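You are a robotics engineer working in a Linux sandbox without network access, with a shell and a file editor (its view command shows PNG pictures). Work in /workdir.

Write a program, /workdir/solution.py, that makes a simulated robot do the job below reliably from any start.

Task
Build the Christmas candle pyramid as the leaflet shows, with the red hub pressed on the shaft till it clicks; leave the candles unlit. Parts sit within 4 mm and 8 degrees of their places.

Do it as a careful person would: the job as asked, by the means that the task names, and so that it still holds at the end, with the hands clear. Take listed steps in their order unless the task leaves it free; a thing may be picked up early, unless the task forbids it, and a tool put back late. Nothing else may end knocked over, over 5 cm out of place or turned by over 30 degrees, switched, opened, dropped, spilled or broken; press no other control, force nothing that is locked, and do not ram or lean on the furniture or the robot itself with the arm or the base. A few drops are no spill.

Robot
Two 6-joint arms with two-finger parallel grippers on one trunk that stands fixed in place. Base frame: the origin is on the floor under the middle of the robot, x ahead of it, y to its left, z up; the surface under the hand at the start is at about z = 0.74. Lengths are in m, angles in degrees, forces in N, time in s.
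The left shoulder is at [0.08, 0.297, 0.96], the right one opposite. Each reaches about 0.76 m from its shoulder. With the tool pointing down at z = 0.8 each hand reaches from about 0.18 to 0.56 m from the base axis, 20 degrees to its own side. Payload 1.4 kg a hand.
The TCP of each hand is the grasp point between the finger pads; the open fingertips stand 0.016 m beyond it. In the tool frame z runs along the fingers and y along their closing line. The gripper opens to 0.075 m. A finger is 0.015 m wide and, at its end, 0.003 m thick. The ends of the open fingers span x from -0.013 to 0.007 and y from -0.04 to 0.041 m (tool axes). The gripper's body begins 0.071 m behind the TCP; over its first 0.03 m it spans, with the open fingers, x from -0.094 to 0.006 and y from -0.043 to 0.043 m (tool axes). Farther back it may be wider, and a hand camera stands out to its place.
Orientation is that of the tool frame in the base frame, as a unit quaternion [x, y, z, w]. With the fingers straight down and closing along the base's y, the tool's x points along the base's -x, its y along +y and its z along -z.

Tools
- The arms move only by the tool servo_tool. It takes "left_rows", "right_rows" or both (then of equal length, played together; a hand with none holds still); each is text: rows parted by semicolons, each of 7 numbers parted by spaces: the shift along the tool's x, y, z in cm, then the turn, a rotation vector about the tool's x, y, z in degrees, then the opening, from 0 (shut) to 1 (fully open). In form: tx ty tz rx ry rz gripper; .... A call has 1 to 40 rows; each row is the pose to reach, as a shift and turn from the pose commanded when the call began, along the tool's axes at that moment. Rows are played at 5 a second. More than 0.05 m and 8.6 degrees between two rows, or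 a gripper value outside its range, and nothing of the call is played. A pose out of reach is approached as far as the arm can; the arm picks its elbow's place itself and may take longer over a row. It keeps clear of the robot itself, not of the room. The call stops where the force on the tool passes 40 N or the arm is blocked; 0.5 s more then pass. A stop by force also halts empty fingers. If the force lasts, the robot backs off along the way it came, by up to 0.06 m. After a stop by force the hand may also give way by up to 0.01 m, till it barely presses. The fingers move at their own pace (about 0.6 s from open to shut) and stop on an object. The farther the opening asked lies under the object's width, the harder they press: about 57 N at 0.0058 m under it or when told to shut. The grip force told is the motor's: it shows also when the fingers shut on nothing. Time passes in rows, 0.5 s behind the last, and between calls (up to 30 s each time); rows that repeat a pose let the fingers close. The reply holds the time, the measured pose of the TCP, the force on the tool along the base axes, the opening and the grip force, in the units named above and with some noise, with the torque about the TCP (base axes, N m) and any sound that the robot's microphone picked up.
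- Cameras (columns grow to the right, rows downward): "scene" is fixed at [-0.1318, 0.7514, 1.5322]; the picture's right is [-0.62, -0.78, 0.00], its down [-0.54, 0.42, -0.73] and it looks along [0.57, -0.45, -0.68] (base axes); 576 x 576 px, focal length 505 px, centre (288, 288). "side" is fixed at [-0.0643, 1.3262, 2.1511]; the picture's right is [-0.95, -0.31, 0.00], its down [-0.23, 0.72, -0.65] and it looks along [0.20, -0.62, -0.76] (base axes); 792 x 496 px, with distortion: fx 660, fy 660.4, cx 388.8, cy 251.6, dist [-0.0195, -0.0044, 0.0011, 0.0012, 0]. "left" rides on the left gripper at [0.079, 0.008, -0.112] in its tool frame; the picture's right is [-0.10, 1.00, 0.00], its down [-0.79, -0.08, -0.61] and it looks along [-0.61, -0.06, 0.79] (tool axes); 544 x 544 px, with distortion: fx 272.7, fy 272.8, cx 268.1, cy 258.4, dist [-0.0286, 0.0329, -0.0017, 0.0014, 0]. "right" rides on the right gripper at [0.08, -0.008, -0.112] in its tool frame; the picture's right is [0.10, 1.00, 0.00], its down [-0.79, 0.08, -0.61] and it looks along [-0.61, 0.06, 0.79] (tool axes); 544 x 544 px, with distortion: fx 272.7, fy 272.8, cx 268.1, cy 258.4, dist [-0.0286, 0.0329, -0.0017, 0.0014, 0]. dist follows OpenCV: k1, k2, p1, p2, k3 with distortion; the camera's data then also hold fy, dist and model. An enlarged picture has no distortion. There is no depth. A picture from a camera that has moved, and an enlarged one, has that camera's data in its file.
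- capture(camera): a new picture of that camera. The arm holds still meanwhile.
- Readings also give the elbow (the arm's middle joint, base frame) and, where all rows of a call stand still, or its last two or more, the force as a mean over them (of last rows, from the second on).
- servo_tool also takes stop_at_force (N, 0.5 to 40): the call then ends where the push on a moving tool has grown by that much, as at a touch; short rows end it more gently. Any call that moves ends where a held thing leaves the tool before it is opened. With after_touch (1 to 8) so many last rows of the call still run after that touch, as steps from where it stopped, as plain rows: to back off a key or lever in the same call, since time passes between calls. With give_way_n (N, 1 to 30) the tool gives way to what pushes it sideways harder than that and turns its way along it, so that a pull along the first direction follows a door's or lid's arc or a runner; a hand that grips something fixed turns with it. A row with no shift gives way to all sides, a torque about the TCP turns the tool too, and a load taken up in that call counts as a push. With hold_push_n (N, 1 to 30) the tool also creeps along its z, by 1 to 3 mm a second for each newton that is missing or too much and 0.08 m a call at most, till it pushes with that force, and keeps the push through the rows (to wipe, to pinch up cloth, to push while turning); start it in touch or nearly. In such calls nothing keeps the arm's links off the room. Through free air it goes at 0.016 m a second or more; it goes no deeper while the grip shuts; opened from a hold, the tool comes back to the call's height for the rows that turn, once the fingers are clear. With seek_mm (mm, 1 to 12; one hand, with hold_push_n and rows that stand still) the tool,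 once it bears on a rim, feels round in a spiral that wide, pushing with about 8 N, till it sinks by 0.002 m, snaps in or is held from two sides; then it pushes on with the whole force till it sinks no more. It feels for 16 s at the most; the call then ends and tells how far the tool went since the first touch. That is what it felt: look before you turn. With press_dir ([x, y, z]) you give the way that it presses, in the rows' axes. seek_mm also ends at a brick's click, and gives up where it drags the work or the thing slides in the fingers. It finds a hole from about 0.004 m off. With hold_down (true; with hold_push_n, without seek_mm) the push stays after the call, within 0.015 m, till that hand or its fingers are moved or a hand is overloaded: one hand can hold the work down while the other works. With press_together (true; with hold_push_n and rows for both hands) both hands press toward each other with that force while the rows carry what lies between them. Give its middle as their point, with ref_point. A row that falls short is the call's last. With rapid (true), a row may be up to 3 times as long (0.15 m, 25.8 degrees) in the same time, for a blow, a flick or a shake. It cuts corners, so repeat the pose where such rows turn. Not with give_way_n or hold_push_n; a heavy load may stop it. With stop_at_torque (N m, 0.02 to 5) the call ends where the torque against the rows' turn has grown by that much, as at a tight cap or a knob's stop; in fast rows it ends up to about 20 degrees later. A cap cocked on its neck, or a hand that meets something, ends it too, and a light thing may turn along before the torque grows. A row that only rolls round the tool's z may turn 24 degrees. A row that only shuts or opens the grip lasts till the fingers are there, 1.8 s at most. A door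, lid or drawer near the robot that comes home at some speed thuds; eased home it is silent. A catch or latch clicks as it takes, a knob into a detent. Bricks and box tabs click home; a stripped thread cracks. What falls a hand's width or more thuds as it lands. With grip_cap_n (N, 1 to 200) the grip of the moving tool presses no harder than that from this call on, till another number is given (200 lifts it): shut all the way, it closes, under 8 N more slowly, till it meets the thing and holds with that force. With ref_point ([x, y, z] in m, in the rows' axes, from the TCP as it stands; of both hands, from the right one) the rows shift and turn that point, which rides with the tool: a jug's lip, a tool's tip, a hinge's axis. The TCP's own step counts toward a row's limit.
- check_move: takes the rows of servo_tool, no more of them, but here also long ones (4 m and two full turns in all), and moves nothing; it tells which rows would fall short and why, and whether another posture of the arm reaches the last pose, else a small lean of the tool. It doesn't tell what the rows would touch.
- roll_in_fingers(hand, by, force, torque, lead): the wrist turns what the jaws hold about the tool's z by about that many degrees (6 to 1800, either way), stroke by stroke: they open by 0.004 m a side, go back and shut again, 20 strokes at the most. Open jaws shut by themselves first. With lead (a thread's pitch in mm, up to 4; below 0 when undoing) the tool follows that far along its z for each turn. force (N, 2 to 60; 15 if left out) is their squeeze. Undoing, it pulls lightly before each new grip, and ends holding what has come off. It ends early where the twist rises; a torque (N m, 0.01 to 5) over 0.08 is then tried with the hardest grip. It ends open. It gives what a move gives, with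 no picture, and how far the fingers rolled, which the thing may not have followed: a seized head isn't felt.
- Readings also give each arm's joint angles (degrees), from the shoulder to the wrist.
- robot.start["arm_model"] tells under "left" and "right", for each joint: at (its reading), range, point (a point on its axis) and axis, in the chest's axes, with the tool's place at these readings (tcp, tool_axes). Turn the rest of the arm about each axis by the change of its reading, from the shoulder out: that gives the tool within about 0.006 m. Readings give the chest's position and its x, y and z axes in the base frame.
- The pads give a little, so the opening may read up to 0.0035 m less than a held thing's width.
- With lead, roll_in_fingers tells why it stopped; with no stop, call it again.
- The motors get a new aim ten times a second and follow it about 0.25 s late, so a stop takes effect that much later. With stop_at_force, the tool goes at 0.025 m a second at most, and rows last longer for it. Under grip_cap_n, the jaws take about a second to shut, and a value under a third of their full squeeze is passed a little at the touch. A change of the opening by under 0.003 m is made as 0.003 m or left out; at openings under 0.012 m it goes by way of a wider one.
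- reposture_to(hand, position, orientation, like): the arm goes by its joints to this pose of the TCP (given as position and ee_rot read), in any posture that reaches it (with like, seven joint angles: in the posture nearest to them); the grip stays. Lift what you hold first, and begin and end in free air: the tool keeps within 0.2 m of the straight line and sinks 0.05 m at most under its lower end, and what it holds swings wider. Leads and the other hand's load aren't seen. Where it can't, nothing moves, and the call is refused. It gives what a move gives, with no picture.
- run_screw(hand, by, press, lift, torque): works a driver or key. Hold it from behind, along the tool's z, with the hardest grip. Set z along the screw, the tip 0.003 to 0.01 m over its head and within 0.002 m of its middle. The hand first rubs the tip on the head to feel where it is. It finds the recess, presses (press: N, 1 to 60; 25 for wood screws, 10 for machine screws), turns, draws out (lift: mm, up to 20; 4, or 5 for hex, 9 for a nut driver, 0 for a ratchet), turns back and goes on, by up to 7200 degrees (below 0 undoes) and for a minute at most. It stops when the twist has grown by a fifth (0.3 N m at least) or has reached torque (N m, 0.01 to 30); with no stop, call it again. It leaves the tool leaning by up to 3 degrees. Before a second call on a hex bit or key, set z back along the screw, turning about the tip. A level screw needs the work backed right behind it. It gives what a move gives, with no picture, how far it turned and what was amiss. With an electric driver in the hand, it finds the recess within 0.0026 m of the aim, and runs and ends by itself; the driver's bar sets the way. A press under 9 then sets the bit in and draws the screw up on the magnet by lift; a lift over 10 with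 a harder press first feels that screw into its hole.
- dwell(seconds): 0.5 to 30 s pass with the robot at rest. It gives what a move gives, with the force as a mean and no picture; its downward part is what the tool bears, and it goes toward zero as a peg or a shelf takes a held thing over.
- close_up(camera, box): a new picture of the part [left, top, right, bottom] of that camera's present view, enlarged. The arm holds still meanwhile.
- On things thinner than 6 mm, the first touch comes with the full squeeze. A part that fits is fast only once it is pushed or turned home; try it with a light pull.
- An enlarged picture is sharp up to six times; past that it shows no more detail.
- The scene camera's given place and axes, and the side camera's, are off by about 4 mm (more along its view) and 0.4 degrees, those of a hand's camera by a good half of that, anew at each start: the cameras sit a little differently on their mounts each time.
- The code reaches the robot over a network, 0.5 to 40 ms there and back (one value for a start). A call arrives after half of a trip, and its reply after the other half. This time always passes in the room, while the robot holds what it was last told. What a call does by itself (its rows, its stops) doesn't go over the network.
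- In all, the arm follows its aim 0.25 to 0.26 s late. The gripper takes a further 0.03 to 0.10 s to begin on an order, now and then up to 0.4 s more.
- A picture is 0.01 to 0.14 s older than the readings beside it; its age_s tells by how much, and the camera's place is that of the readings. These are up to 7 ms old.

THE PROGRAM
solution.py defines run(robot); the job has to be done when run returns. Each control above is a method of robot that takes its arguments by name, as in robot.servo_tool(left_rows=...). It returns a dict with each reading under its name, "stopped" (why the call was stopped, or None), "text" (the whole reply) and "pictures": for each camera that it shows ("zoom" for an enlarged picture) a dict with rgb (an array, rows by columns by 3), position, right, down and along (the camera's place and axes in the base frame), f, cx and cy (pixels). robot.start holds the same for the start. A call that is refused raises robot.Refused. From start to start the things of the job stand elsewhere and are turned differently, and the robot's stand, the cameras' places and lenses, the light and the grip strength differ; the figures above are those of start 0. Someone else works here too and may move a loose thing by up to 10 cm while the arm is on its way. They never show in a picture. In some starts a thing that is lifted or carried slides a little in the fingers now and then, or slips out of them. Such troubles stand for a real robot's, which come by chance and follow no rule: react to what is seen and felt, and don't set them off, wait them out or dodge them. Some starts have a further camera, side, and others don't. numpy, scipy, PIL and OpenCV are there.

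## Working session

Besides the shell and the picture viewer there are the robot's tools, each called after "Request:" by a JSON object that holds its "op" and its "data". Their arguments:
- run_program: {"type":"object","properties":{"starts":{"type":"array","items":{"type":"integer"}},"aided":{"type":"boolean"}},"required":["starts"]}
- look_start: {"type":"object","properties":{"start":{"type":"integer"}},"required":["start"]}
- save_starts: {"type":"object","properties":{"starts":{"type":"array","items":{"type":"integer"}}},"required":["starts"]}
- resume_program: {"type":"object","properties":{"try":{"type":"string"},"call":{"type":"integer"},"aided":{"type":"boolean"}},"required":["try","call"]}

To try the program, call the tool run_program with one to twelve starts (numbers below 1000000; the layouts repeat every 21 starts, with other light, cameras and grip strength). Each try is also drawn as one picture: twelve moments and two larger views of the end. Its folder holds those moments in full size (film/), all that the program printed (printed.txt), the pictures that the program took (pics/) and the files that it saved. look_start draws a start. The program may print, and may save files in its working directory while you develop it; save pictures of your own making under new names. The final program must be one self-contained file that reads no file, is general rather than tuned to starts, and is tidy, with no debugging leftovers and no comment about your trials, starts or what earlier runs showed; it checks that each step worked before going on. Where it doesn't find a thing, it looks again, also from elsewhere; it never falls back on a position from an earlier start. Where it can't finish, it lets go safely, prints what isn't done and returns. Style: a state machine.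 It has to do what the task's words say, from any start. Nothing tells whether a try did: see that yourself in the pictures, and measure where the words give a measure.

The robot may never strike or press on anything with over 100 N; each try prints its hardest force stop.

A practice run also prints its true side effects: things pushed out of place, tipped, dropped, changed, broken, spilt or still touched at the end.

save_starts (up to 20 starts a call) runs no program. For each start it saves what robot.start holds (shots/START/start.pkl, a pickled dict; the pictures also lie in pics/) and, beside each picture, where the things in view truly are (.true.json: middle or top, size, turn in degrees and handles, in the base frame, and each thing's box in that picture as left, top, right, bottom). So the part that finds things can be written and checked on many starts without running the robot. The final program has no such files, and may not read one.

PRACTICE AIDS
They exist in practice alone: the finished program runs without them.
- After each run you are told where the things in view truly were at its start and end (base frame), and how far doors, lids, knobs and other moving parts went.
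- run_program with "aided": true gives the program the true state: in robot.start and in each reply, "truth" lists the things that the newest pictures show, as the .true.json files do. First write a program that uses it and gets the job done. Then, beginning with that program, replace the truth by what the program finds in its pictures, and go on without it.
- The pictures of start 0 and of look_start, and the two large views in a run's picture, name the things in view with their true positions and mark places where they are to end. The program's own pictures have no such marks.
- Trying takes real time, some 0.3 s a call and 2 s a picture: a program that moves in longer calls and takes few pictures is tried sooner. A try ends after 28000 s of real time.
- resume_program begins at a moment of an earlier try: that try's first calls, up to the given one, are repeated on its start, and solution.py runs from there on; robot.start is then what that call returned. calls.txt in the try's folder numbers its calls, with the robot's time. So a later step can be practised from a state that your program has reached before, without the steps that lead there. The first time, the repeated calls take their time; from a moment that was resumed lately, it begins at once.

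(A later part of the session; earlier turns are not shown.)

```bash
cd /workdir; cat src/j_hands.py
```

```text
# ---------------------------------------------------------------------------------------------
# Handling: each step is aimed and checked through the hands' cameras.
# ---------------------------------------------------------------------------------------------

HOVER = 5 * MM
STUCK = 11.5


class Lost(Exception):
    """A thing is not where it was believed to be."""

    def __init__(self, thing):
        super().__init__('the %s is not where it was' % thing.kind.name)
        self.thing = thing


def resting(scale):
    """How a thing may slide and turn on what it lies on."""
    return spread(vec(1, 1, 0.2) * scale, vec(0.15, 0.15, 1) * scale)


def in_hand(thing, scale):
    """How a thing may shift and swing between the pads, in the tool's axes."""
    lever = np.eye(6)
    lever[:3, 3:] = np.cross(thing.local[:3, 3], np.eye(3))
    return lever @ spread(vec(2, 0.5, 2) * scale, vec(1.5, 4, 1.5) * scale) @ lever.T


def play(thing, scale):
    """How a thing may have moved, and each of the parts that carry it."""
    noises = {}
    for part in thing.chain():
        if isinstance(part, Thing):
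            if part.parent is None:
                noises[part] = resting(scale) if part.kind.holds else spread(vec(1, 1, 0) * scale, vec(0, 0, 0.6) * scale)
            elif isinstance(part.parent, Thing):
                noises[part] = spread(vec(0.3, 0.3, 0.15) * scale, vec(0.6, 0.6, 0 if part.fast else 4 if part.kind.round else 2) * scale)
            else:
                noises[part] = in_hand(part, scale / 2)
    return noises


def stirred(T, radius, count):
    """Poses on a level spiral out from T, and T again."""
    return [shifted(T, polar(radius * math.sqrt(k / count), k * 1.1)) for k in range(count + 1)] + [T]


class Hands:
    def __init__(self, world):
        self.world = world

    def sight(self, eyes, things, scale, reaches, spot=None, wide=2, least=0.42, content=0.62):
        """Measures things, and what carries them, in enlarged pictures of a spot from each of the eyes and whole
        ones from so many of them. Unless it is content with their support, it searches wider.
        Raises Lost for one that has less than the least. A carrier vouches for what is hidden on or behind it,
        and a round one shows its turn by what it carries."""
        spot = spot or (things[0].middle, things[0].shape.radius * 1.15 + 5 * MM)
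        views = [arm.snap() for arm in eyes[:wide]] + [arm.snap(*spot) for arm in eyes]
        loose = things + [rider for rider in self.world.things if rider.parent in things and rider.parent.kind.round]

        def support(fit, thing):
            share, count = fit.support(thing)
            if count >= 40:
                return share
            return support(fit, thing.parent) if thing.seat else share * (count >= 20) if len(things) == 1 else 1

        def attempt(scale, reaches):
            fit = self.world.match(eyes, views, {part: noise for thing in loose for part, noise in play(thing, scale).items()}, reaches)
            shares = [support(fit, thing) for thing in things]
            return min(shares), things[np.argmin(shares)], fit

        share, weakest, fit = attempt(scale, reaches)
        if share < content:
            wider = attempt(7, (20, 12, 6, *reaches[-2:]))
            if wider[0] > max(share + 0.12, 0.55):
                share, weakest, fit = wider
        if share < least:
            raise Lost(weakest)
        self.world.accept(fit)
        return views

    def face(self, thing, views):
        """Finds out which way the snowman faces, or which side of a paddle is up."""
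        solids = [solid for solid in self.world.solids() if solid is not thing]
        if thing.kind.name == 'snowman':
            thing.facing = respin(thing, thing.facing + spin_scores(thing.T, thing.shape.spots, views, solids + [thing]))
            log('   facing', '%.1f' % thing.facing.max(), '%.1f' % thing.facing[12:-12].max(), 'yaw %.0f' % (yaw_of(thing.T) / DEG))
        elif thing.shape.flat:
            own, twin = twins(Frame(thing.T, None, thing.shape))
            merits = [refine(frame, views, solids, 1, (4, 2, 1.2))[1] for frame in (own, twin)]
            log('   twin', np.array(merits))
            if merits[1] > merits[0] + 1:
                thing.local = thing.local @ inv(thing.T) @ twin.T

    def try_swings(self, thing, views):
        """A stepped outline nearly fits at a wrong swing between the pads, too. Takes another that fits clearly better."""
        start, covariance, results = thing.local, thing.covariance, []
        for swing in (0, -12, 12):
            thing.local = turned(start, ry(swing * DEG), PADS)
            fit = Fit(views, [thing], self.world.solids(), {thing: in_hand(thing, 1)}, (4, 2, 1.2))
            share = fit.support(thing)[0]
            results.append((share, thing.local, fit.spread(thing)) if swing else (max(share + 0.07, 0.6), start, covariance))
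        _, thing.local, thing.covariance = max(results, key=operator.itemgetter(0))
        if thing.local is not start: log('   swung', [round(r[0], 2) for r in results], gap(start, thing.local) / vec(MM, MM, MM, DEG, DEG, DEG))  # dev

    def study(self, thing):
        """Looks at the snowman from one side after another till it is clear which way it faces."""
        for k in range(4):
            if thing.facing[0] - max(thing.facing[12:-12].max(), 0) > 4:
                break
            toward = -thing.T[:3, 0] - 0.5 * EZ + self.world.rng.normal(0, 0.2 * k, 3)
            self.face(thing, self.sight([self.world.go_to_see(thing, toward)], [thing], 1, (8, 4, 2, 1.2)))

    def examine(self, thing):
        """Whether a close look, from one side or another, shows a thing about where it is believed to be."""
        inward = unit(thing.chain()[-1].middle - thing.middle + 5 * MM * EX) * (1, 1, 0)
        for k in range(4):
            with contextlib.suppress(Lost, NoWay):
                arm = self.world.go_to_see(thing, inward + vec(0.5, 0, -0.8) + self.world.rng.normal(0, 0.3 * k, 3))
                self.face(thing, self.sight([arm], [thing], 2, (7, 4, 2, 1.2), least=0.5))
                if thing.kind.name == 'snowman':
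                    self.study(thing)
                return True
        return False

    def close_on(self, thing, grip):
        """Goes to just behind the grip's pose, aims, goes in and shuts the fingers.
        Where there is little room, or a finger lands on something, it aims again from close by."""
        arm, near = grip.arm, 12 * MM
        self.world.travel(arm, arm.angles(thing.T @ grip.G @ pose((0, 0, -BACK_OFF)))[0], grip.opening)
        self.sight([arm], [thing], 2, (9, 5, 2.5, 1.2), least=0.35 if self.world.holder(thing) else 0.42)
        arm.glide(thing.T @ grip.G @ pose((0, 0, -near)), 10 * MM)
        back, landings = near * (not thing.kind.holds or grip.opening < grip.width + TAKE_GAP - MM), 0
        for patience in itertools.count():
            if patience > 10 or landings > 2 or patience and arm.force @ arm.hand.T[:3, 2] < -22:
                raise Blocked('the fingers do not get round the %s' % thing.kind.name)
            goal = grip.G @ pose((0, 0, -back))
            arm.hover(thing.T @ goal)
            self.sight([arm], [thing], 0.5, (4, 2, 1.2), least=0.12)
            miss = gap(arm.hand.T, thing.T @ goal)[:3] @ arm.hand.T[:3, :3]
            log('   grasp', 'near' if back else 'miss', miss * 1000, arm.force)
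            aimed = (np.abs(miss) < vec(2.2, 1.5, 2.2) * MM * (1 + patience / 6)).all()
            landed = miss[2] > 4 * MM and not back
            if aimed and not back:
                break
            if aimed or landed:
                back, arm.droop, landings = near - back, arm.droop * aimed, landings + landed
        arm.set_grip(0)
        log('   width', arm.width * 1000, grip.width * 1000)
        if not max(grip.width - 5 * MM, EMPTY) < arm.width < grip.width + 6 * MM:
            arm.set_grip(grip.opening)
            raise Lost(thing)

    def hold(self, arm, thing):
        thing.attach(arm.hand, spread(0.5, 0.5))
        thing.local = inv(thing.kind.squared(inv(thing.local), arm.width))
        arm.held, thing.seat, thing.facing = thing, None, thing.facing * 0.6

    def open(self, arm):
        arm.held = None
        arm.set_grip(arm.width + LEAVE_GAP + 2 * MM)

    def ways_out(self, arm):
        """Poses a little way off, the freest first."""
        T = arm.hand.T
        ways = unit(vec(*filter(any, itertools.product((-1, 0, 1), repeat=3)))) @ T[:3, :3].T
        poses = shifted(T, ways * np.linspace(0.25, 1, 4)[:, None, None] * BACK_OFF)
        q, room = arm.angles(poses)
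        clear = self.world.space(arm).clearance(q, arm.width, arm.load()).reshape(room.shape)
        merit = 2 * clear.min(0) + clear[-1] + 10 * MM * ways @ (EZ if arm.held else -T[:3, 2]) + np.minimum(room[-1], 0)
        return poses[-1, np.argsort(-merit)[:5]]

    def withdraw(self, arm, T, speed):
        """Goes to a pose or, if that is out of reach, some other way into the open."""
        try:
            arm.glide(T, speed)
        except (NoWay, Short) as trouble:
            log('   withdraw', repr(trouble))
            for T in self.ways_out(arm):
                with contextlib.suppress(NoWay, Short):
                    arm.glide(T, speed)
                    return arm.settle()
            raise

    def back_off(self, arm):
        self.withdraw(arm, arm.hand.T @ pose((0, 0, -BACK_OFF)), 8 * MM)

    def lift(self, arm):
        """Raises the hand till what it holds is clear of all else."""
        T = shifted(arm.hand.T, np.outer((25, 35, 45, 55, 65), EZ) * MM)
        q, room = arm.angles(T)
        clear = self.world.space(arm).clearance(q, arm.width, arm.load())
        self.withdraw(arm, T[np.argmax((room > 0) & (clear > 2 * MM))], 6 * MM)

    def glance(self, arm):
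        """Measures the held thing with the hand's own camera. The fingers may hide too much of it,
        unless it is a paddle that isn't seen edge-on."""
        if arm.width < EMPTY:
            raise Lost(arm.held)
        try:
            self.face(arm.held, self.sight([arm], [arm.held], 2, (7, 4, 2, 1.2), least=0.6))
        except Lost:
            arm.held.covariance = arm.held.covariance + in_hand(arm.held, 1)
            if arm.held.shape.flat and arm.width > THIN:
                raise

    def take(self, thing, grip):
        arm = grip.arm
        self.world.park(self.world.other(arm))
        self.close_on(thing, grip)
        T = arm.hand.T
        self.hold(arm, thing)
        self.lift(arm)
        log('   lifted', arm.force)
        if arm.force[2] < -STUCK:
            arm.glide(T, 4 * MM)
            thing.unseat()
            self.open(arm)
            raise Blocked('the %s is stuck' % thing.kind.name)
        self.glance(arm)

    def hand_over(self, thing, grip, posture):
        world, taker = self.world, grip.arm
        giver = world.other(taker)
        world.park(taker)
        world.travel(giver, posture)
        self.glance(giver)
        self.close_on(thing, grip)
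        self.hold(taker, thing)
        self.open(giver)
        self.back_off(giver)
        self.glance(taker)
        world.park(giver)

    def measure(self, eyes, seat, scale, reaches, strain=0.0, wide=1):
        """How far the held thing is off a seat's axis and above its floor."""
        arm, thing = eyes[0], eyes[0].held
        spot = (seat.T[:3, 3] + EZ * seat.depth + thing.middle) / 2, max(50 * MM, 0.85 * thing.shape.radius)
        arm.strain, sunk = strain, -seat.miss(thing)[2] < seat.depth - 5 * MM
        try:
            views = self.sight(eyes, [thing, seat.carrier], scale, reaches, spot, wide, 0.3, 0.42 if sunk else 0.62)
        finally:
            arm.strain = 0.0
        if wide > 1:
            self.face(thing, views)
        if len(eyes) > 1 and not strain and thing.kind.name in ('tree', 'snowman'):
            self.try_swings(thing, views)
        miss = seat.miss(thing)
        log('   at', (miss[:3] + EZ * seat.depth) * 1000, miss[3:] / DEG, 'short', arm.shortfall() * 1000, arm.force)
        return norm(miss[:2]), -miss[2]

    def oversee(self, arm, seat, afresh=False):
        """Brings the other hand's camera to see the held thing over a seat, and measures. Returns the arms that see."""
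        mouth = seat.T[:3, 3] + EZ * seat.depth
        eyes = self.world.watch(arm, mouth + np.vstack([with_z(ring(12 * MM, 4), z * MM) for z in (2, 20)]), [arm.held], afresh)
        log('   eyes', len(eyes), [unit(mouth - eye.camera.T[:3, 3]) for eye in eyes], norm(mouth - eyes[-1].camera.T[:3, 3]))
        self.measure(eyes, seat, 2, (8, 4, 2, 1.2), wide=2)
        return eyes

    def insert(self, eyes, seat):
        """Lines the held thing up over a seat, feels for the hole and lowers the thing into it.
        After some misses it looks from another side. Returns the arms that see."""
        arm, thing = eyes[0], eyes[0].held

        def over(height):
            return shifted(seat.goal(thing), EZ * height) @ inv(thing.local)

        for attempt in range(8):
            if attempt in (3, 6):
                eyes = self.oversee(arm, seat, afresh=True)
            for _ in range(3):
                arm.hover(over(seat.depth + HOVER))
                if self.measure(eyes, seat, 0.5, (4, 2, 1))[0] < 2.2 * MM:
                    break
            arm.creep([over(seat.depth + MM)] + stirred(over(seat.depth - 3.5 * MM), min(1.5 + attempt / 2, 3) * MM, 6 + 2 * attempt))
            aside, height = self.measure(eyes, seat, 0.6, (4, 2, 1), 0.3)
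            stalls = 0
            while height > seat.slack and stalls < 3:
                if height > seat.depth - 1.5 * MM and (aside > 1.1 * MM or stalls):
                    break
                before, push = height, 2 * stalls + 1.5 * (seat.slack < 2 * MM)
                arm.creep(stirred(over(max(height - (4 if stalls else 9) * MM, 0)), MM, 5), push)
                aside, height = self.measure(eyes, seat, 0.7, (5, 2.5, 1.2), push / 6)
                stalls += height > before - 1.5 * MM
            if height <= seat.slack + 1.2 * MM * (stalls > 2):
                return eyes
            arm.creep([shifted(arm.hand.T, EZ * (seat.depth + 2 * HOVER - height))])
        raise Blocked('it does not go in')

    def put(self, arm, seats, T):
        """Brings the held thing through some guides into the last of the seats, where the hand's pose will be T."""
        world, thing, seat = self.world, arm.held, seats[-1]
        world.park(world.other(arm))
        world.travel(arm, arm.angles(shifted(T, (seats[0].T - seat.T)[:3, 3] + EZ * (seats[0].depth + 15 * MM)))[0])
        eyes = self.oversee(arm, seats[0])
        if norm(seats[0].miss(thing)[3:]) > 20 * DEG:
            return
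        for stage in seats:
            eyes = self.insert(eyes, stage)
        arm.creep([arm.hand.T])
        thing.attach(seat.carrier, spread(0.8, 1.5))
        thing.seat, thing.facing = seat, thing.facing * 0.3
        self.open(arm)
        self.back_off(arm)
        self.face(thing, self.sight(eyes, [thing, seat.carrier], 1.5, (5, 2.5, 1.2), content=0.42))
        log('   final', seat.miss(thing) / vec(MM, MM, MM, DEG, DEG, DEG), 'at', thing.local[:3, 3] * 1000)

    def press(self, thing, grip):
        """Presses a thing straight down, harder and harder, till it clicks."""
        arm = grip.arm
        self.world.park(self.world.other(arm))
        self.close_on(thing, grip)
        T, clicks = arm.hand.T, arm.clicks
        T = shifted(T, EZ * min(thing.seat.miss(thing)[2], 0))
        log('   press', arm.side, 'lead', arm.lead(arm.q, -EZ * 25) / DEG, 'miss', thing.seat.miss(thing)[:3] * 1000)
        for push in np.linspace(0, MOST_PUSH, 11)[1:]:
            clicked = arm.clicks > clicks
            arm.creep([T, T], push)
            log('   push', push, 'defl', (arm.aim() - arm.reading) / DEG, 'force', arm.force, 'short', arm.shortfall() * 1000)
            if clicked or arm.clicks > clicks and arm.force[2] > 28:
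                break
        arm.creep([T])
        self.open(arm)
        self.back_off(arm)
        self.sight([arm], [thing], 2, (7, 4, 2, 1.2))
        log('   pressed', thing.seat.miss(thing) / vec(MM, MM, MM, DEG, DEG, DEG), 'at', thing.local[:3, 3] * 1000, 'base', thing.chain()[-1].T[:3, 3] * 1000)

    def steer(self, handle, carrier, grip, turn, shift):
        """Turns and shifts a carrier by a handle: itself or a part that sits on it."""
        arm = grip.arm
        self.world.park(self.world.other(arm))
        self.close_on(handle, grip)
        start, parent = arm.hand.T, carrier.parent
        shares = np.linspace(0, 1, 2 + int(max(abs(turn) / (5 * DEG), norm(shift) / (5 * MM))))[1:]
        goals, lead = np.array([steering(carrier, turn * share, shift * share) @ start for share in shares]), np.zeros(3)
        try:
            arm.follow(arm.angles(goals)[0], 8 * MM)
            for _ in range(3):
                lag = (goals[-1] - arm.hand.T)[:3, 3] * (1, 1, 0)
                log('   lag', lag * 1000, arm.force)
                if norm(lag) > 5 * MM and norm(lead + lag) < 40 * MM and arm.angles(shifted(goals[-1], lead + lag))[1] > 0:
                    lead = lead + lag
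                    arm.glide(shifted(goals[-1], lead), 6 * MM)
            if lead.any():
                arm.creep([arm.hand.T])
        finally:
            motion = arm.hand.T @ inv(start)
            drift = (apply(motion, carrier.T[:3, 3]) - carrier.T[:3, 3]) * (1, 1, 0)
            T = steering(carrier, yaw_of(motion), drift * (parent is None)) @ carrier.T
            carrier.local = T if parent is None else inv(parent.T) @ T
        log('   steered', yaw_of(motion) / DEG, drift * 1000, arm.force)
        self.open(arm)
        self.back_off(arm)
        self.sight([arm], [handle], 3, (12, 7, 3.5, 1.5))

    # ----- after a trouble

    def get_free(self, trouble=None):
        """Finds out what the hands still hold. An empty one opens and backs off; then a full one rises."""
        world, stopped = self.world, isinstance(trouble, Stopped)
        reply = world.arms[0].robot.dwell(seconds=1)
        for arm in world.arms:
            arm.take_in(reply)
            arm.droop, arm.command = np.zeros(3), arm.read_pose(reply) if stopped else arm.command
            if arm.held and (arm.width < EMPTY or '(%s hand): the held thing left' % arm.side in str(trouble)):
                arm.held.lose()
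                arm.held = None
        for arm in sorted(world.arms, key=lambda arm: bool(arm.held)):
            if not arm.held and not arm.grip:
                self.open(arm)
            with contextlib.suppress(NoWay, Short):
                if world.space(arm).clearance(arm.q, arm.width, arm.load()) < 6 * MM:
                    self.lift(arm) if arm.held else self.back_off(arm)
            if stopped:
                arm.settle()

    def regain(self, arm):
        """Finds the held thing, however it has slid between the pads. Returns whether it did."""
        world, thing, pads = self.world, arm.held, arm.hand.T[:3, 3]
        eyes = world.watch(arm, pads + with_z(ring(25 * MM, 4), -20 * MM), [thing])
        views = world.look(eyes, pads - EZ * 0.4 * thing.shape.radius, 1.6 * thing.shape.radius, (9, 5, 2.5))[0]
        frames = [Frame(T, None, thing.shape) for T in slid_poses(thing, views, world.rng)]
        frame, share = best_fit(frames, views, [solid for solid in world.solids() if solid is not thing], 3, (9, 5, 2.5))
        log('   regain', '%.2f' % share, gap(thing.T, frame.T) / vec(MM, MM, MM, DEG, DEG, DEG))
        if share < 0.5:
            return False
        thing.local, thing.covariance, thing.facing = inv(arm.hand.T) @ frame.T, spread(1.5, 2), thing.facing * 0.3
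        return True

    def lay_down(self, arm):
        world, thing = self.world, arm.held
        world.park(world.other(arm))
        T = resting_pose(world, arm)
        world.travel(arm, arm.angles(shifted(T, EZ * 20 * MM))[0])
        arm.glide(T, 4 * MM)
        thing.unseat()
        self.open(arm)
        self.back_off(arm)
```

```bash
cd /workdir; cat src/k_job.py; cat dev/t12.py; cat dev/off.py
```

```text
# ---------------------------------------------------------------------------------------------
# The job as a state machine. Each state is a method that returns the next state.
# ---------------------------------------------------------------------------------------------

Step = collections.namedtuple('Step', 'name seats pivot')
LOOSELY, SQUARELY = vec(2.3, 2.3, 1.4, 1.8, 1.8, 1.8), vec(1, 1, 1, 1, 1, 0.7)
MOST_STATES, MOST_TROUBLES, MOST_TROUBLES_IN_A_ROW = 700, 40, 9


class NoRoute(NoWay):
    """No grips have been found that bring a part to its seat."""


class Job:
    def __init__(self, robot):
        self.robot, self.world = robot, World(robot)
        self.hands = Hands(self.world)
        self.base, self.turntable, self.snowman, self.cross, self.hub = (
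            self.world.named(name)[0] for name in ('base', 'turntable', 'snowman', 'cross', 'hub'))
        base, turntable = self.base, self.turntable

        def seats(carrier, radius, angles, z, *sizes):
            return [Seat(carrier, pose(polar(radius * MM, angle * DEG, z * MM), rz(angle * DEG)), *sizes) for angle in angles]

        self.steps = [Step('turntable', seats(base, 0, [0], 6, 12), None),
                      Step('snowman', seats(turntable, 35, [180], 16, 7), turntable),
                      Step('tree', seats(turntable, 35, [60, -60], 16, 7), turntable),
                      Step('pillar', seats(base, 73.5, [45, -45, 135, -135], 8, 10), None),
                      Step('cross', seats(base, 0, [0], 133, 12, 2, 56), None),
                      Step('candle', seats(base, 85, [0, 90, -90, 180], 6, 12), base),
                      Step('hub', seats(turntable, 0, [30], 165, 15, 6), turntable),
                      Step('paddle', seats(self.hub, 19, range(0, 360, 60), 7, 13), turntable)]
        self.step, self.route, self.trouble, self.motion = None, NO_ROUTE, None, None
        self.shaken, self.heading, self.most_seated = False, None, 0
        self.tries, self.troubles, self.surveys = collections.Counter(), 0, 0

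    def run(self, state=None):
        state = state or self.survey
        for _ in range(MOST_STATES):
            log('==', state.__name__, 'call', self.robot.n, 'cpu %.0f' % time.process_time())
            try:
                state = state()
            except Exception as trouble:
                log('!! trouble', repr(trouble), '' if isinstance(trouble, (Blocked, Lost)) else __import__('traceback').format_exc())
                self.trouble, self.troubles, self.shaken = trouble, self.troubles + 1, self.shaken or not isinstance(trouble, NoWay)
                state = self.recover if self.troubles < MOST_TROUBLES and self.may('recover', MOST_TROUBLES_IN_A_ROW) else None
            if state is None:
                break
        self.finish()

    def may(self, what, most):
        """Counts a try at something since the last part was seated. Returns whether it is allowed."""
        self.tries[what] += 1
        return self.tries[what] <= most

    def free_seats(self, step):
        return [seat for seat in step.seats if not any(part.seat is seat for part in self.world.parts)]

    # ----- finding the parts

    def survey(self):
        """Looks over the whole kit, checks what is known of each part and searches for the others."""
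        world, views = self.world, []
        left, right = world.arms
        if not world.things:
            right.glide(right.stand @ pose((0.27, -0.22, 1.02), tool_axes(0, 0)), 30 * MM)
        for arm in world.arms:
            if arm.gain is None and arm is right:
                right.anchor = left.stand @ pose(right.root)
                right.moved_to(right.reading)
            if arm.gain is None:
                world.find_tray(arm)
            else:
                arm.forget()
            stations = [(spot + world.rng.normal(0, 0.015, 2) * bool(self.surveys), slant + world.rng.normal(0, 0.15, 2) * bool(self.surveys), spin)
                        for spot, slant, spin in STATIONS[arm.side]]
            taken = world.tour(arm, stations, 0.35)
            if len(taken) < len(stations):
                world.find_tray(arm)
                taken = world.tour(arm, stations, 0.35)
            views += taken
        unchecked = [thing for thing in world.things if not world.holder(thing)]
        for _ in range(4):
            for thing in sorted(unchecked, key=lambda thing: len(thing.chain())):
                if all(part.known for part in thing.chain()):
                    unchecked.remove(thing)
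                    self.check(thing, views)
            self.search_seats(views)
            if len(world.things) == len(world.parts) and not unchecked:
                break
            world.find(views, *WHOLE_KIT)
        self.shaken = False
        self.surveys += 1
        return self.survey if len(world.things) < len(world.parts) and self.may('search', 1) else self.choose

    def check(self, thing, views):
        """What has been built is given up only after a closer look. While it sits, it stays where it was measured."""
        def sits():
            return not thing.seat or self.fixed(thing) or thing.seat.takes(thing, LOOSELY)

        if thing is self.turntable and thing.seat:
            self.world.find_turn(thing, self.hub, views)
        measured = thing.local
        shown = self.world.confirm(thing, thing.T, views, True)
        if not (shown and sits()) and (thing.seat or len(self.world.riders(thing)) > 1):
            shown = self.hands.examine(thing)
            log('   examined', thing.kind.name, shown, thing.seat and thing.seat.miss(thing) / vec(MM, MM, MM, DEG, DEG, DEG))
        elif thing.seat:
            thing.local = measured
        if not shown:
            thing.lose()
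        elif not sits():
            thing.unseat()

    def fixed(self, thing):
        """Whether later parts sit on the thing, and so show that it sits well, or shut it in."""
        if thing.kind.name in ('pillar', 'tree', 'snowman'):
            return bool(self.cross.seat)
        return thing in (self.turntable, self.cross, self.hub) and self.hub.fast or len(self.world.riders(thing)) > 1

    def search_seats(self, views):
        """A part that has slipped from the fingers may have fallen into its place."""
        for step in self.steps:
            for seat in self.free_seats(step):
                if not (seat.carrier.seat or seat.carrier is self.base and self.base.known):
                    continue
                loose = [part for part in self.world.named(step.name) if not part.parent]
                part = next((part for part in loose if part.known and seat.takes(part, LOOSELY)), None) or next(
                    (part for part in loose if not part.known), None)
                known = part and part.known
                if known or part and self.world.confirm(part, seat.T, views, False, 0.42):
                    shown = self.hands.examine(part)
                    part.known = shown or known
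                    if shown:
                        part.attach(seat.carrier, part.covariance)
                        part.seat = seat
                        if not (seat.takes(part, 1.15) or self.fixed(part) and seat.takes(part, vec(2, 2, 1.2, 2, 2, 99))):
                            part.unseat()

    # ----- the leaflet's steps

    def choose(self):
        """Takes up the first step that isn't done."""
        world, base = self.world, self.base
        seated = sum(bool(part.seat) for part in world.parts)
        if seated > self.most_seated:
            self.most_seated, self.tries = seated, collections.Counter()
            for arm in world.arms:
                arm.shyness /= 2
        if self.shaken:
            return self.survey
        self.step = next((step for step in self.steps if self.free_seats(step)), None)
        if self.hub.seat and not self.hub.fast:
            return self.press
        if self.step is None:
            return self.inspect
        if self.step.name not in ('hub', 'paddle') and not self.tries['turn'] and not world.loads() and base.known:
            twist = 0 if self.heading is None else wrap(yaw_of(base.T) - self.heading)
            if abs(twist) > 12 * DEG and self.may('turn back', 3):
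                self.motion = base, -twist, np.zeros(3)
                return self.steer
            if base.T[0, 3] > 18 * MM and self.may('shift', 2):
                self.motion = base, 0.0, vec(0, np.clip(base.T[1, 3], -20 * MM, 20 * MM), 0) - base.T[:3, 3] * (1, 1, 0)
                return self.steer
        return self.plan

    def router(self, tight=False):
        """Parts that lie on the base come first, and so do seats at the back, as the parts in front would be in the way."""
        world, step = self.world, self.step
        things = [thing for thing in world.named(step.name) if thing.known and not thing.seat]
        if not things or not all(part.known for part in step.seats[0].carrier.chain()):
            raise NoWay('not in sight: ' + ', '.join(part.kind.name for part in world.parts if not part.known))
        things = ([thing for thing in things if world.holder(thing)]
                  or [thing for thing in things if norm((thing.middle - self.base.middle)[:2]) < 100 * MM and thing.failures < 4]
                  or [thing for thing in things if not buried(world, thing)] or things)
        seats = self.free_seats(step)
        if step.name in ('pillar', 'tree'):
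            farthest = max(seat.T[0, 3] for seat in seats)
            seats = [seat for seat in seats if seat.T[0, 3] > farthest - 40 * MM]
        return Router(world, things, seats[:1] if step.name == 'candle' else seats, step.pivot or self.base, self.route, tight)

    def turns(self):
        """The turns of the step's pivot that are worth a thought."""
        span = 0 if not self.step.pivot else 90 if self.step.pivot is self.base else 45 if self.step.name == 'hub' else 180
        return [turn * DEG for turn in range(15 - span, span, 15) if turn]

    def plan(self):
        """Chooses how the next part gets to its seat. The longer that takes, the less it asks of a route."""
        world, step = self.world, self.step
        if step.name == 'snowman' and self.snowman.known:
            self.hands.study(self.snowman)
        t0 = time.time()  # dev
        turns, good = self.turns(), GOOD - max(self.tries['pass'] + self.tries['turn'] - 2, 0) * MM
        route = self.router().best(turns, good)
        if not route.score or route.score < 3 * MM and not world.loads():
            tight = self.router(tight=True).best(turns, good)
            route = tight if tight.score > 1.4 * route.score else route
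        log('   route', step.name, '%.1f' % (route.score * 1000), [(g.arm.side, round(math.acos(-g.G[2, 2]) / DEG), np.round(apply(g.G, (-.003, 0, .006)) * 1000)) for g in route.grips], 'turn %.0f' % (route.turn / DEG), '%.1fs' % (time.time() - t0))
        if not route.score:
            return self.uncover
        self.route = route
        if route.turn and not (route.grips and (world.loads() or self.router().spoils(route))):
            self.tries['turn'] += 1
            self.motion = step.pivot, route.turn, np.zeros(3)
            return self.steer
        return self.take if not world.holder(route.thing) else self.hand_over if route.grips else self.put

    def uncover(self):
        """A paddle that lies under the fan may come free between two of those that are fitted."""
        turn = 0
        if self.step.name == 'paddle' and not self.world.loads() and self.may('uncover', 4):
            turn = self.router(tight=True).uncovering(self.turns())
        if not turn:
            raise NoRoute('no grip brings the %s to its place' % self.step.name)
        self.motion = self.turntable, turn, np.zeros(3)
        return self.steer

    def steer(self):
        """Turns the rotor or the base, or shifts the base, stroke by stroke."""
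        world = self.world
        carrier, turn, shift = self.motion
        handles = world.riders(self.hub) if carrier is self.turntable and self.hub.fast else [carrier]
        handle, grip, share = stroke(world, handles, carrier, turn, shift)
        if not grip:
            raise NoWay('the %s cannot be moved' % carrier.kind.name)
        log('   stroke', carrier.kind.name, handle.kind.name, grip.arm.side, 'lean %.0f' % (math.acos(-grip.G[2, 2]) / DEG), 'at', grip.G[:3, 3] * 1000, '%.0f' % (turn / DEG), shift * 1000, 'share %.2f' % share, '%.1f' % (grip.score * 1000))
        before = carrier.T
        if carrier is self.base and self.heading is None:
            self.heading = yaw_of(before)
        self.hands.steer(handle, carrier, grip, turn * share, shift * share)
        moved = gap(before, carrier.T)
        log('   moved', moved[:3] * 1000, moved[3:] / DEG)
        self.motion = carrier, turn and turn - moved[5], shift * (1 - share)
        more = abs(self.motion[1]) > 7 * DEG or share < 1 and np.any(shift)
        return self.steer if more and self.may('stroke', 12) else self.plan if world.loads() else self.choose

    def take(self):
        thing, grip = self.route.thing, self.route.grips[0]
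        thing.misses.append(grip.G)
        self.hands.take(thing, grip)
        thing.misses.clear()
        return self.plan

    def hand_over(self):
        self.tries['pass'] += 1
        self.hands.hand_over(self.route.thing, self.route.grips[1], self.route.posture)
        return self.plan

    def put(self):
        """The cross slides down the shaft, over its shoulder, before it meets the pillars."""
        thing, guides = self.route.thing, []
        arm = self.world.holder(thing)
        score, seat, T = self.router().seating(0.0)
        log('   put', arm.side, 'lean %.0f' % (math.acos(-T[2, 2]) / DEG), seat.T[:3, 3] * 1000, '%.1f' % (score * 1000))
        if thing is self.cross:
            axes = (inv(self.turntable.T) @ seat.T)[:3, :3]
            guides = [Seat(self.turntable, pose(EZ * z * MM, axes), 8, 5.5) for z in (172, 156)]
        clicks = arm.clicks
        self.hands.put(arm, guides + [seat], T)
        self.hub.fast |= thing is self.hub and arm.clicks > clicks
        return self.plan if arm.held else self.verify

    def verify(self):
        """A part that doesn't sit well is taken out and put in again."""
        thing, leeway = self.route.thing, 1.0
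        if thing is self.snowman:
            self.hands.study(thing)
            leeway = SQUARELY if self.tries['again'] < 2 else leeway
        sits = thing.fast or thing.seat.takes(thing, leeway) or self.hands.examine(thing) and thing.seat.takes(thing, 1.15 * leeway)
        if not sits and self.may('again', 4):
            thing.unseat()
        return self.choose

    def press(self):
        grip = pressing_grip(self.world, self.hub)
        if not grip or not self.may('press', 4):
            raise NoWay('the hub cannot be pressed home')
        clicks = grip.arm.clicks
        try:
            self.hands.press(self.hub, grip)
        finally:
            self.hub.fast = grip.arm.clicks > clicks
        self.hub.fast |= self.tries['press'] > 1 and self.hub.seat.miss(self.hub)[2] > -0.7 * MM
        if self.hub.fast:
            self.hub.local = inv(self.turntable.T) @ self.hub.seat.goal(self.hub)
        return self.choose

    def inspect(self):
        """Brings the snowman to the front and looks everything over once more."""
        turn = -yaw_of(self.turntable.local)
        if abs(turn) > 5 * DEG and self.may('front', 3):
            self.motion = self.turntable, turn, np.zeros(3)
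            return self.steer
        return self.survey if self.may('inspect', 1) else None

    # ----- troubles and the end

    def recover(self):
        """Frees the hands. A part that is still in one is kept, unless it can't be made out or fails again and again."""
        self.hands.get_free(self.trouble)
        if self.route.thing:
            self.route.thing.failures += 1
        patience = 2 if isinstance(self.trouble, NoRoute) else 4
        for arm in self.world.arms:
            if arm.held:
                if not self.hands.regain(arm) or not arm.held.failures % patience:
                    return self.lay_down
                if not isinstance(self.trouble, Lost) or self.trouble.thing is arm.held:
                    return self.plan
        return self.survey

    def lay_down(self):
        self.hands.lay_down(next(arm for arm in self.world.arms if arm.held))
        return self.survey

    def finish(self):
        """Empties the hands, takes them away and tells what isn't done."""
        for arm in self.world.arms:
            if arm.held:
                    self.hands.lay_down(arm)
            for arm in self.world.arms:
                arm.held = None
            self.hands.get_free(self.trouble)
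        for arm in self.world.arms:
                self.world.park(arm)
        undone = ['%s (%d)' % (step.name, len(self.free_seats(step))) for step in self.steps if self.free_seats(step)]
        undone += ['pressing the hub'] * (not self.hub.fast)
        print('Not done: %s. Last trouble: %s.' % (', '.join(undone), self.trouble) if undone else 'The pyramid is built.')


def run(robot):
    Job(robot).run()
from why import *
import sys
job=job_at('039_start106'); w=job.world; t=w.parts[3]; k=t.kind
for a in w.arms:
    T=t.T@k.grasps; q,room=a.angles(T); ok=np.flatnonzero(room>.04); c=w.space(a,[t],alone=True).clearance(q[ok],.03)
    for j in np.argsort(-c)[:4]: print(a.side,'%.1f'%(c[j]*1000),T[ok[j],:3,2],T[ok[j],:3,0],T[ok[j],:3,3]*1000,why(w,a,q[ok[j]],.03,[t]))
    print(a.side,[ (round(float(room[i]),2),T[i,:3,2],T[i,:3,0]) for i in np.argsort(T[:,2,2])[:6]])
# offline harness: restore a checkpoint on a stand-in robot, replay the logged looks
from base import *
import glob,pickle
from fake import Fake
_h=open('/workdir/dev/hook.py').read(); exec(_h[_h.index('_ARM='):_h.index('_choose=')])
def log(*a): print(*a)
import base as _b; _b.log=log
def rundir(run): return sorted(glob.glob(f'/workdir/runs/{run}') or glob.glob(f'/workdir/runs/{run}*'))[0]
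_kinds={}; _prep=Kind.prepare
def _prep2(self,arm):
    if self.name not in _kinds: _prep(self,arm); _kinds[self.name]=self.grasps,self.widths,self.costs,self.square
    self.grasps,self.widths,self.costs,self.square=_kinds[self.name]
Kind.prepare=_prep2
make_kinds=functools.cache(make_kinds); tray_shape=functools.cache(tray_shape); palm_shape=functools.cache(palm_shape); finger_shape=functools.cache(finger_shape); camera_shape=functools.cache(camera_shape)
def job_at(run,ck='end'):
    d=rundir(run); r=Fake(int(d.split('start')[1])%21,False); r.n=0; job=Job(r)
    c=pickle.load(open(f'{d}/end.pkl' if ck=='end' else f'{d}/ck{ck:04d}.pkl','rb')); restore(job,c)
    for a in job.world.arms:
        r.T[a.side]=a.command; r.r[a.side+'_position']=list(a.command[:3,3]); r.r[a.side+'_ee_rot']=list(Rotation.from_matrix(a.command[:3,:3]).as_quat()); r.r[a.side+'_gripper_width']=a.width
    return job
def set_state(w,st):
    fr=w.parts+[None]*0
    for a,d in zip(w.arms,st['arms']):
        a.hand.local=d['T']; a.camera.local=d['cam']; a.stalk.local=pose(d['cam'][:3,3]); a.width=d['width']; a.gain=d['gain']; a.held=None
        for f,s in zip(a.fingers,(1,-1)): f.local=pose((0,s*a.width/2,0))
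    for t,(n,T,p) in zip(w.parts,st['things']):
        t.known=n!='?'; t.parent=None; t.local=T
    for t,(n,T,p) in zip(w.parts,st['things']):
        if p is not None:
            Frame.attach(t,w.parts[p] if p>=0 else w.arms[p+2].hand)
            if p<0: w.arms[p+2].held=t
def notes(run):
    d=rundir(run); L=load(d); P={}
    for e in L:
        if e['name']!='note' and e['r']['pictures'] and e['name']!='start': P[e['pic']]=e
    return {e['kw']['id']:dict(e['kw'],n=e['n'],get=lambda e=e:[(pic(d,P[k]),s) for k,s in e['kw']['pics']]) for e in L if e['name']=='note' and e['tag']=='fit'}
def views_of(w,n,when='after'):
    set_state(w,n[when]); arm={a.side:a for a in w.arms}
    return [View(p,arm[s].camera,arm[s].gain) for p,s in n['get']()]
def kept(w,N,ids):
    return [v.keep(w.hands()) for i in ids for v in views_of(w,N[i])]
```

```bash
cd /workdir; cat src/g_plan.py; cat dev/why.py; cat dev/t10.py
```

```text
# ---------------------------------------------------------------------------------------------
# Planning: clearance from the room, the kit and the other arm; ways between postures.
# ---------------------------------------------------------------------------------------------

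ROOM = vec(
    ((-212, -380, -99), (130, 380, -1.5)),     # tray, which a fingertip may just touch
    ((-999, -600, -999), (220, 600, -10.5)),   # table, likewise
    ((-310, -999, -99), (400, -570, 999)),     # armoire
    ((-999, 580, -99), (400, 999, 999)),       # left wall
    ((128, -450, 55), (400, 450, 105)),        # ledge under the leaflets
    ((155, -450, 55), (400, 450, 190)),        # leaflets
    ((170, -999, 190), (400, 999, 999)),
    ((30, -520, 497), (400, 520, 999)),        # shelf
    ((-110, 415, -9), (110, 600, 35)),         # cloths
    ((-230, -560, -9), (100, -392, 28))) * MM
RIMS = np.vstack([np.linspace(*ends, 150) for ends in vec(
    ((-212, -380, -1), (-212, 380, -1)), ((-212, -380, -1), (130, -380, -1)), ((-212, 380, -1), (130, 380, -1)),
    ((128, -450, 55), (128, 450, 55)), ((128, -450, 105), (128, 450, 105)), ((155, -450, 190), (155, 450, 190))) * MM])
TRUNK = vec([(-0.4, -0.44, 0.84), (0.185, 0.44, 0.905)],
            [(0, 0.23, 0.9), (0.135, 0.37, 1.03)], [(0, -0.37, 0.9), (0.135, -0.23, 1.03)])


def box_distance(points, boxes):
    """From points (..., 3) to the nearest of some boxes, each given by two corners."""
    nearest = np.full(points.shape[:-1], 1.0)
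    low, high = points.reshape(-1, 3).min(0) - 0.08, points.reshape(-1, 3).max(0) + 0.08
    for start, end in boxes[(boxes[:, 0] < high).all(1) & (boxes[:, 1] > low).all(1)]:
        out = np.maximum(start - points, points - end)
        nearest = np.minimum(nearest, norm(np.maximum(out, 0)) + np.minimum(out.max(-1), 0))
    return nearest


def hand_distance(arm, points, opening):
    """How far points, given in the tool's axes, lie from the fingers; the body counts as 3 mm larger."""
    folded = points.copy()
    folded[..., 1] = np.abs(points[..., 1]) - opening / 2
    body = np.minimum(arm.hand.shape.distance(points), arm.stalk.shape.distance(points - np.float32(arm.stalk.local[:3, 3])))
    return np.minimum(arm.fingers[0].shape.distance(folded), body - 3 * MM)


def hand_points(arm, opening, which, load=None):
    """The skin or the corners of the hand and its load, in the tool's axes."""
    places = [np.zeros(3), arm.stalk.local[:3, 3], EY * opening / 2, -EY * opening / 2]
    points = [getattr(frame.shape, which) + place for frame, place in zip(arm.solids(), places)]
    return np.vstack(points + ([apply(load[1], getattr(load[0], which))] if load else []))


def hull(arm, q, opening, load=None):
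    """The hand's corners, the arm's balls and their radii in some postures, as the robot itself takes them to be."""
    readings = q - arm.errors(q, 0, arm.state)
    return (apply(arm_frames(arm.root, readings)[2], hand_points(arm, opening, 'corners', load)),
            link_balls(arm.root, readings), LINK_RADII + LINK_MARGINS + arm.shyness)


def arms_apart(a, b):
    """The room between two hulls."""
    def between(points, other):
        return (norm(points[..., None, :] - other[1][..., None, :, :]) - other[2]).min(-1)

    return np.min([(between(a[1], b) - a[2]).min(-1), between(a[0], b).min(-1) - 11 * MM, between(b[0], a).min(-1) - 11 * MM], 0)


class Space:
    """What an arm has to keep clear of. The first of the solids is the tray."""

    def __init__(self, arm, solids, other=None):
        self.arm = arm
        self.other = other and hull(other, other.q, other.width)
        solids = list(solids) + (other.solids() if other else [])
        cloud = np.vstack([apply(solid.T, solid.shape.skin) for solid in solids] + [solids[0].shape.edges[:, :3]])
        self.cloud = np.float32(cloud[(cloud[:, 2] > 0.5 * MM) | (box_distance(cloud, ROOM[:1]) > 2 * MM)])
        self.coarse = thinned(self.cloud[self.cloud[:, 2] > 30 * MM], 15 * MM)
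        self.cloud = np.vstack([self.cloud, np.float32(RIMS)])

    def clearance(self, q, opening, load=None):
        """The least gap in each posture, up to FAR. load is a shape and its pose in the hand."""
        q = np.reshape(q, (-1, 6))
        return np.concatenate([self.gaps(q[k:k + 12], opening, load) for k in range(0, len(q), 12)] + [np.zeros(0)])

    def gaps(self, q, opening, load):
        arm = self.arm
        T, balls = arm.pose_at(q), arm.balls_at(q)
        corners = apply(T, hand_points(arm, opening, 'corners', load))
        furniture = box_distance(corners, ROOM).min(1)
        gaps = [furniture, 5 * furniture, (box_distance(balls, ROOM) - LINK_RADII).min(1),
                box_distance(apply(inv(arm.stand), corners), TRUNK).min(1) - 5 * MM,
                (box_distance(apply(inv(arm.stand), balls[:, 5:]), TRUNK) - LINK_RADII[5:]).min(1)]
        if len(self.coarse):
            squares = (balls ** 2).sum(-1)[..., None] - 2 * balls @ self.coarse.T + (self.coarse ** 2).sum(1)
            gaps.append((np.sqrt(np.maximum(squares.min(2), 0)) - LINK_RADII).min(1) - 10 * MM)
        if self.other:
            gaps.append(arms_apart(hull(arm, q, opening, load), self.other))
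        low, high = corners.min((0, 1)) - FAR, corners.max((0, 1)) + FAR
        near = self.cloud[((self.cloud > low) & (self.cloud < high)).all(1)]
        if len(near):
            gaps.append(hand_distance(arm, apply(np.float32(inv(T)), near), opening).min(1))
            if load:
                gaps.append(load[0].distance(apply(np.float32(inv(T @ load[1])), near)).min(1) - 2 * MM)
        return np.minimum(np.min(gaps, 0), FAR - 3 * MM)

    def way(self, start, goal, opening, load=None):
        """Postures that lead from start to goal, found by growing a tree from each; None if there are none.
        The longer the search takes, the less room it asks for."""
        arm, rng, ends = self.arm, np.random.default_rng(0), np.array([start, goal])
        at_ends = np.minimum(self.clearance(ends, opening, load), 14 * MM) - 1.5 * MM

        def marks(q):
            return apply(arm.pose_at(q), vec((0, 0, 0), (0.09, 0, -0.12), (-0.04, 0, -0.2)))

        def apart(a, b):
            return norm(marks(a) - marks(b)).max(-1) + 0.06 * np.abs(a - b).max(-1)

        def advance(a, b, margin):
            """b if the straight way to it is free, or else a posture well short of what is in the way."""
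            q = a + (b - a) * np.linspace(0, 1, 3 + int(apart(a, b) / (12 * MM)))[:, None]
            need = np.minimum(margin, (at_ends + apart(q[:, None], ends) / 8).min(1))
            for k in range(1, len(q), 6):
                tight = self.clearance(q[k:k + 6], opening, load) < need[k:k + 6]
                if tight.any():
                    return q[int((k + tight.argmax() - 1) * 0.7)]
            return b

        def grow(tree, target, margin):
            branch = tree[apart(np.array([branch[-1] for branch in tree]), target).argmin()]
            reached = advance(branch[-1], target, margin)
            if reached is target or apart(reached, branch[-1]) > 10 * MM:
                tree.append(branch + [reached])
                return tree[-1]
            return branch

        def targets(end):
            """Postures around an end and, in turn, ones that are drawn back from the work."""
            yield end
            for size in itertools.cycle((0.04, 0.1, 0.06, 0.15)):
                T = arm.pose_at(end)
                step = (rng.normal(0, 0.5, 3) * (1, 1, 0) + EZ * rng.random() - T[:3, 2] * rng.random()) * size
                near = shifted(T, step)
                q = start + (goal - start) * rng.uniform(-0.1, 1.1) + rng.normal(0, 0.2, 6)
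                q[1:3] += rng.uniform(-1, 0), rng.uniform(-0.4, 0.7)
                yield from (q for q, room in map(arm.angles, (near, arm.pose_at(q)))
                            if room > 0.02 and not (load and arm.pose_at(q)[0, 3] < min(TABLE_EDGE + 60 * MM, T[0, 3])))

        trees, sources = [[[start]], [[goal]]], [targets(start), targets(goal)]
        for k, margin in enumerate(np.repeat(vec(14, 8, 4, 1.5) * MM, (40, 60, 80, 150))):
            own = grow(trees[k % 2], next(sources[k % 2]), margin)
            other = grow(trees[1 - k % 2], own[-1], margin)
            if other[-1] is own[-1]:
                path = (own + other[-2::-1])[::-1 if k % 2 else 1]
                way = [0]
                while way[-1] < len(path) - 1:
                    way.append(next((i for i in range(len(path) - 1, way[-1] + 1, -1)
                                     if advance(path[way[-1]], path[i], max(margin, 8 * MM)) is path[i]), way[-1] + 1))
                return np.array(path)[way[1:]]
        return None
from dry import *
def why(w,a,q,opening,skip):
    out={}
    for t in [w.tray]+[t for t in w.things if t not in skip]:
        d=hand_distance(a,apply(inv(a.pose_at(q)),apply(t.T,t.shape.skin)),opening).min()
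        if d<.005: out[getattr(getattr(t,'kind',0),'name','tray')]=round(float(d)*1000,1)
    T,balls=a.pose_at(q),a.balls_at(q); c=apply(T,hand_points(a,opening,'corners'))
    for i in range(len(ROOM)):
        for n,d in (('room',box_distance(c,ROOM[i:i+1]).min()),('roomball',(box_distance(balls,ROOM[i:i+1])-LINK_RADII).min())):
            if d<.005: out[n+str(i)]=round(float(d)*1000,1)
    d=box_distance(apply(inv(a.stand),c),TRUNK).min()-.005
    if d<.005: out['trunk']=round(float(d)*1000,1)
    d=(box_distance(apply(inv(a.stand),balls[5:]),TRUNK)-LINK_RADII[5:]).min()
    if d<.005: out['trunkball']=round(float(d)*1000,1)
    return out
if __name__=='__main__':
  for L in map(int,sys.argv[1:]):
    job=at_end(L); w=job.world; R=job.router(); k=R.kind
    for t in R.things:
        if any(R.taking(a,t).any() for a in w.arms): continue
        print('L',L,k.name,t.T[:3,3]*1000,'x',t.T[:3,0],'z',t.T[:3,2])
        for a in w.arms:
            T=t.T@k.grasps; q,room=a.angles(np.array([T,T@pose((0,0,-BACK_OFF)),shifted(T,EZ*.025)])); room=room.min(0); ok=np.flatnonzero(room>.04)
            sp=w.space(a,[t],alone=True); c=np.array([[sp.clearance(q[s,i],k.widths[i]+TAKE_GAP)[0] for s in range(3)] for i in ok]).reshape(-1,3)
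            print(' ',a.side,len(ok))
            for j in np.argsort(-c.min(1))[:4]:
                i=ok[j]; print('    ',c[j]*1000,'z',T[i,:3,2],'x',T[i,:3,0],'w %.0f'%(k.widths[i]*1000),apply(k.grasps[i],(-.003,0,.008))*1000,why(w,a,q[c[j].argmin(),i],k.widths[i]+TAKE_GAP,[t]))
from why import *
import sys
for run in sys.argv[1:]:
    job=job_at(run); w=job.world; job.step=next(s for s in job.steps if job.free_seats(s))
    loose=[p for p in w.named(job.step.name) if not p.parent]
    print(run,job.step.name,[np.round(p.middle*1000) for p in loose],'stand',inv(w.arms[0].stand)[:3,3])
    for tight in (False,True):
        R=job.router(tight); k=R.kind
        for a in w.arms:
            s=R.taking(a,loose[0]); print(' tight',tight,a.side,'take',(s>0).sum(),'%.1f'%(s.max()*1000),sorted(set(np.round(np.arccos(-k.grasps[s>0,2,2])/DEG).astype(int).tolist())),'leave',(R.leaving(a,0.)>0).sum(),sorted(set(np.round(np.arccos(-k.grasps[R.leaving(a,0.)>0,2,2])/DEG).astype(int).tolist())))
            T=loose[0].T@k.grasps; q,room=a.angles(T); ok=room>0.04; print('    reachable',ok.sum(), 'best clear', (w.space(a,loose,alone=True).clearance(q[ok],0.03).max()*1000 if ok.any() else None))
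```

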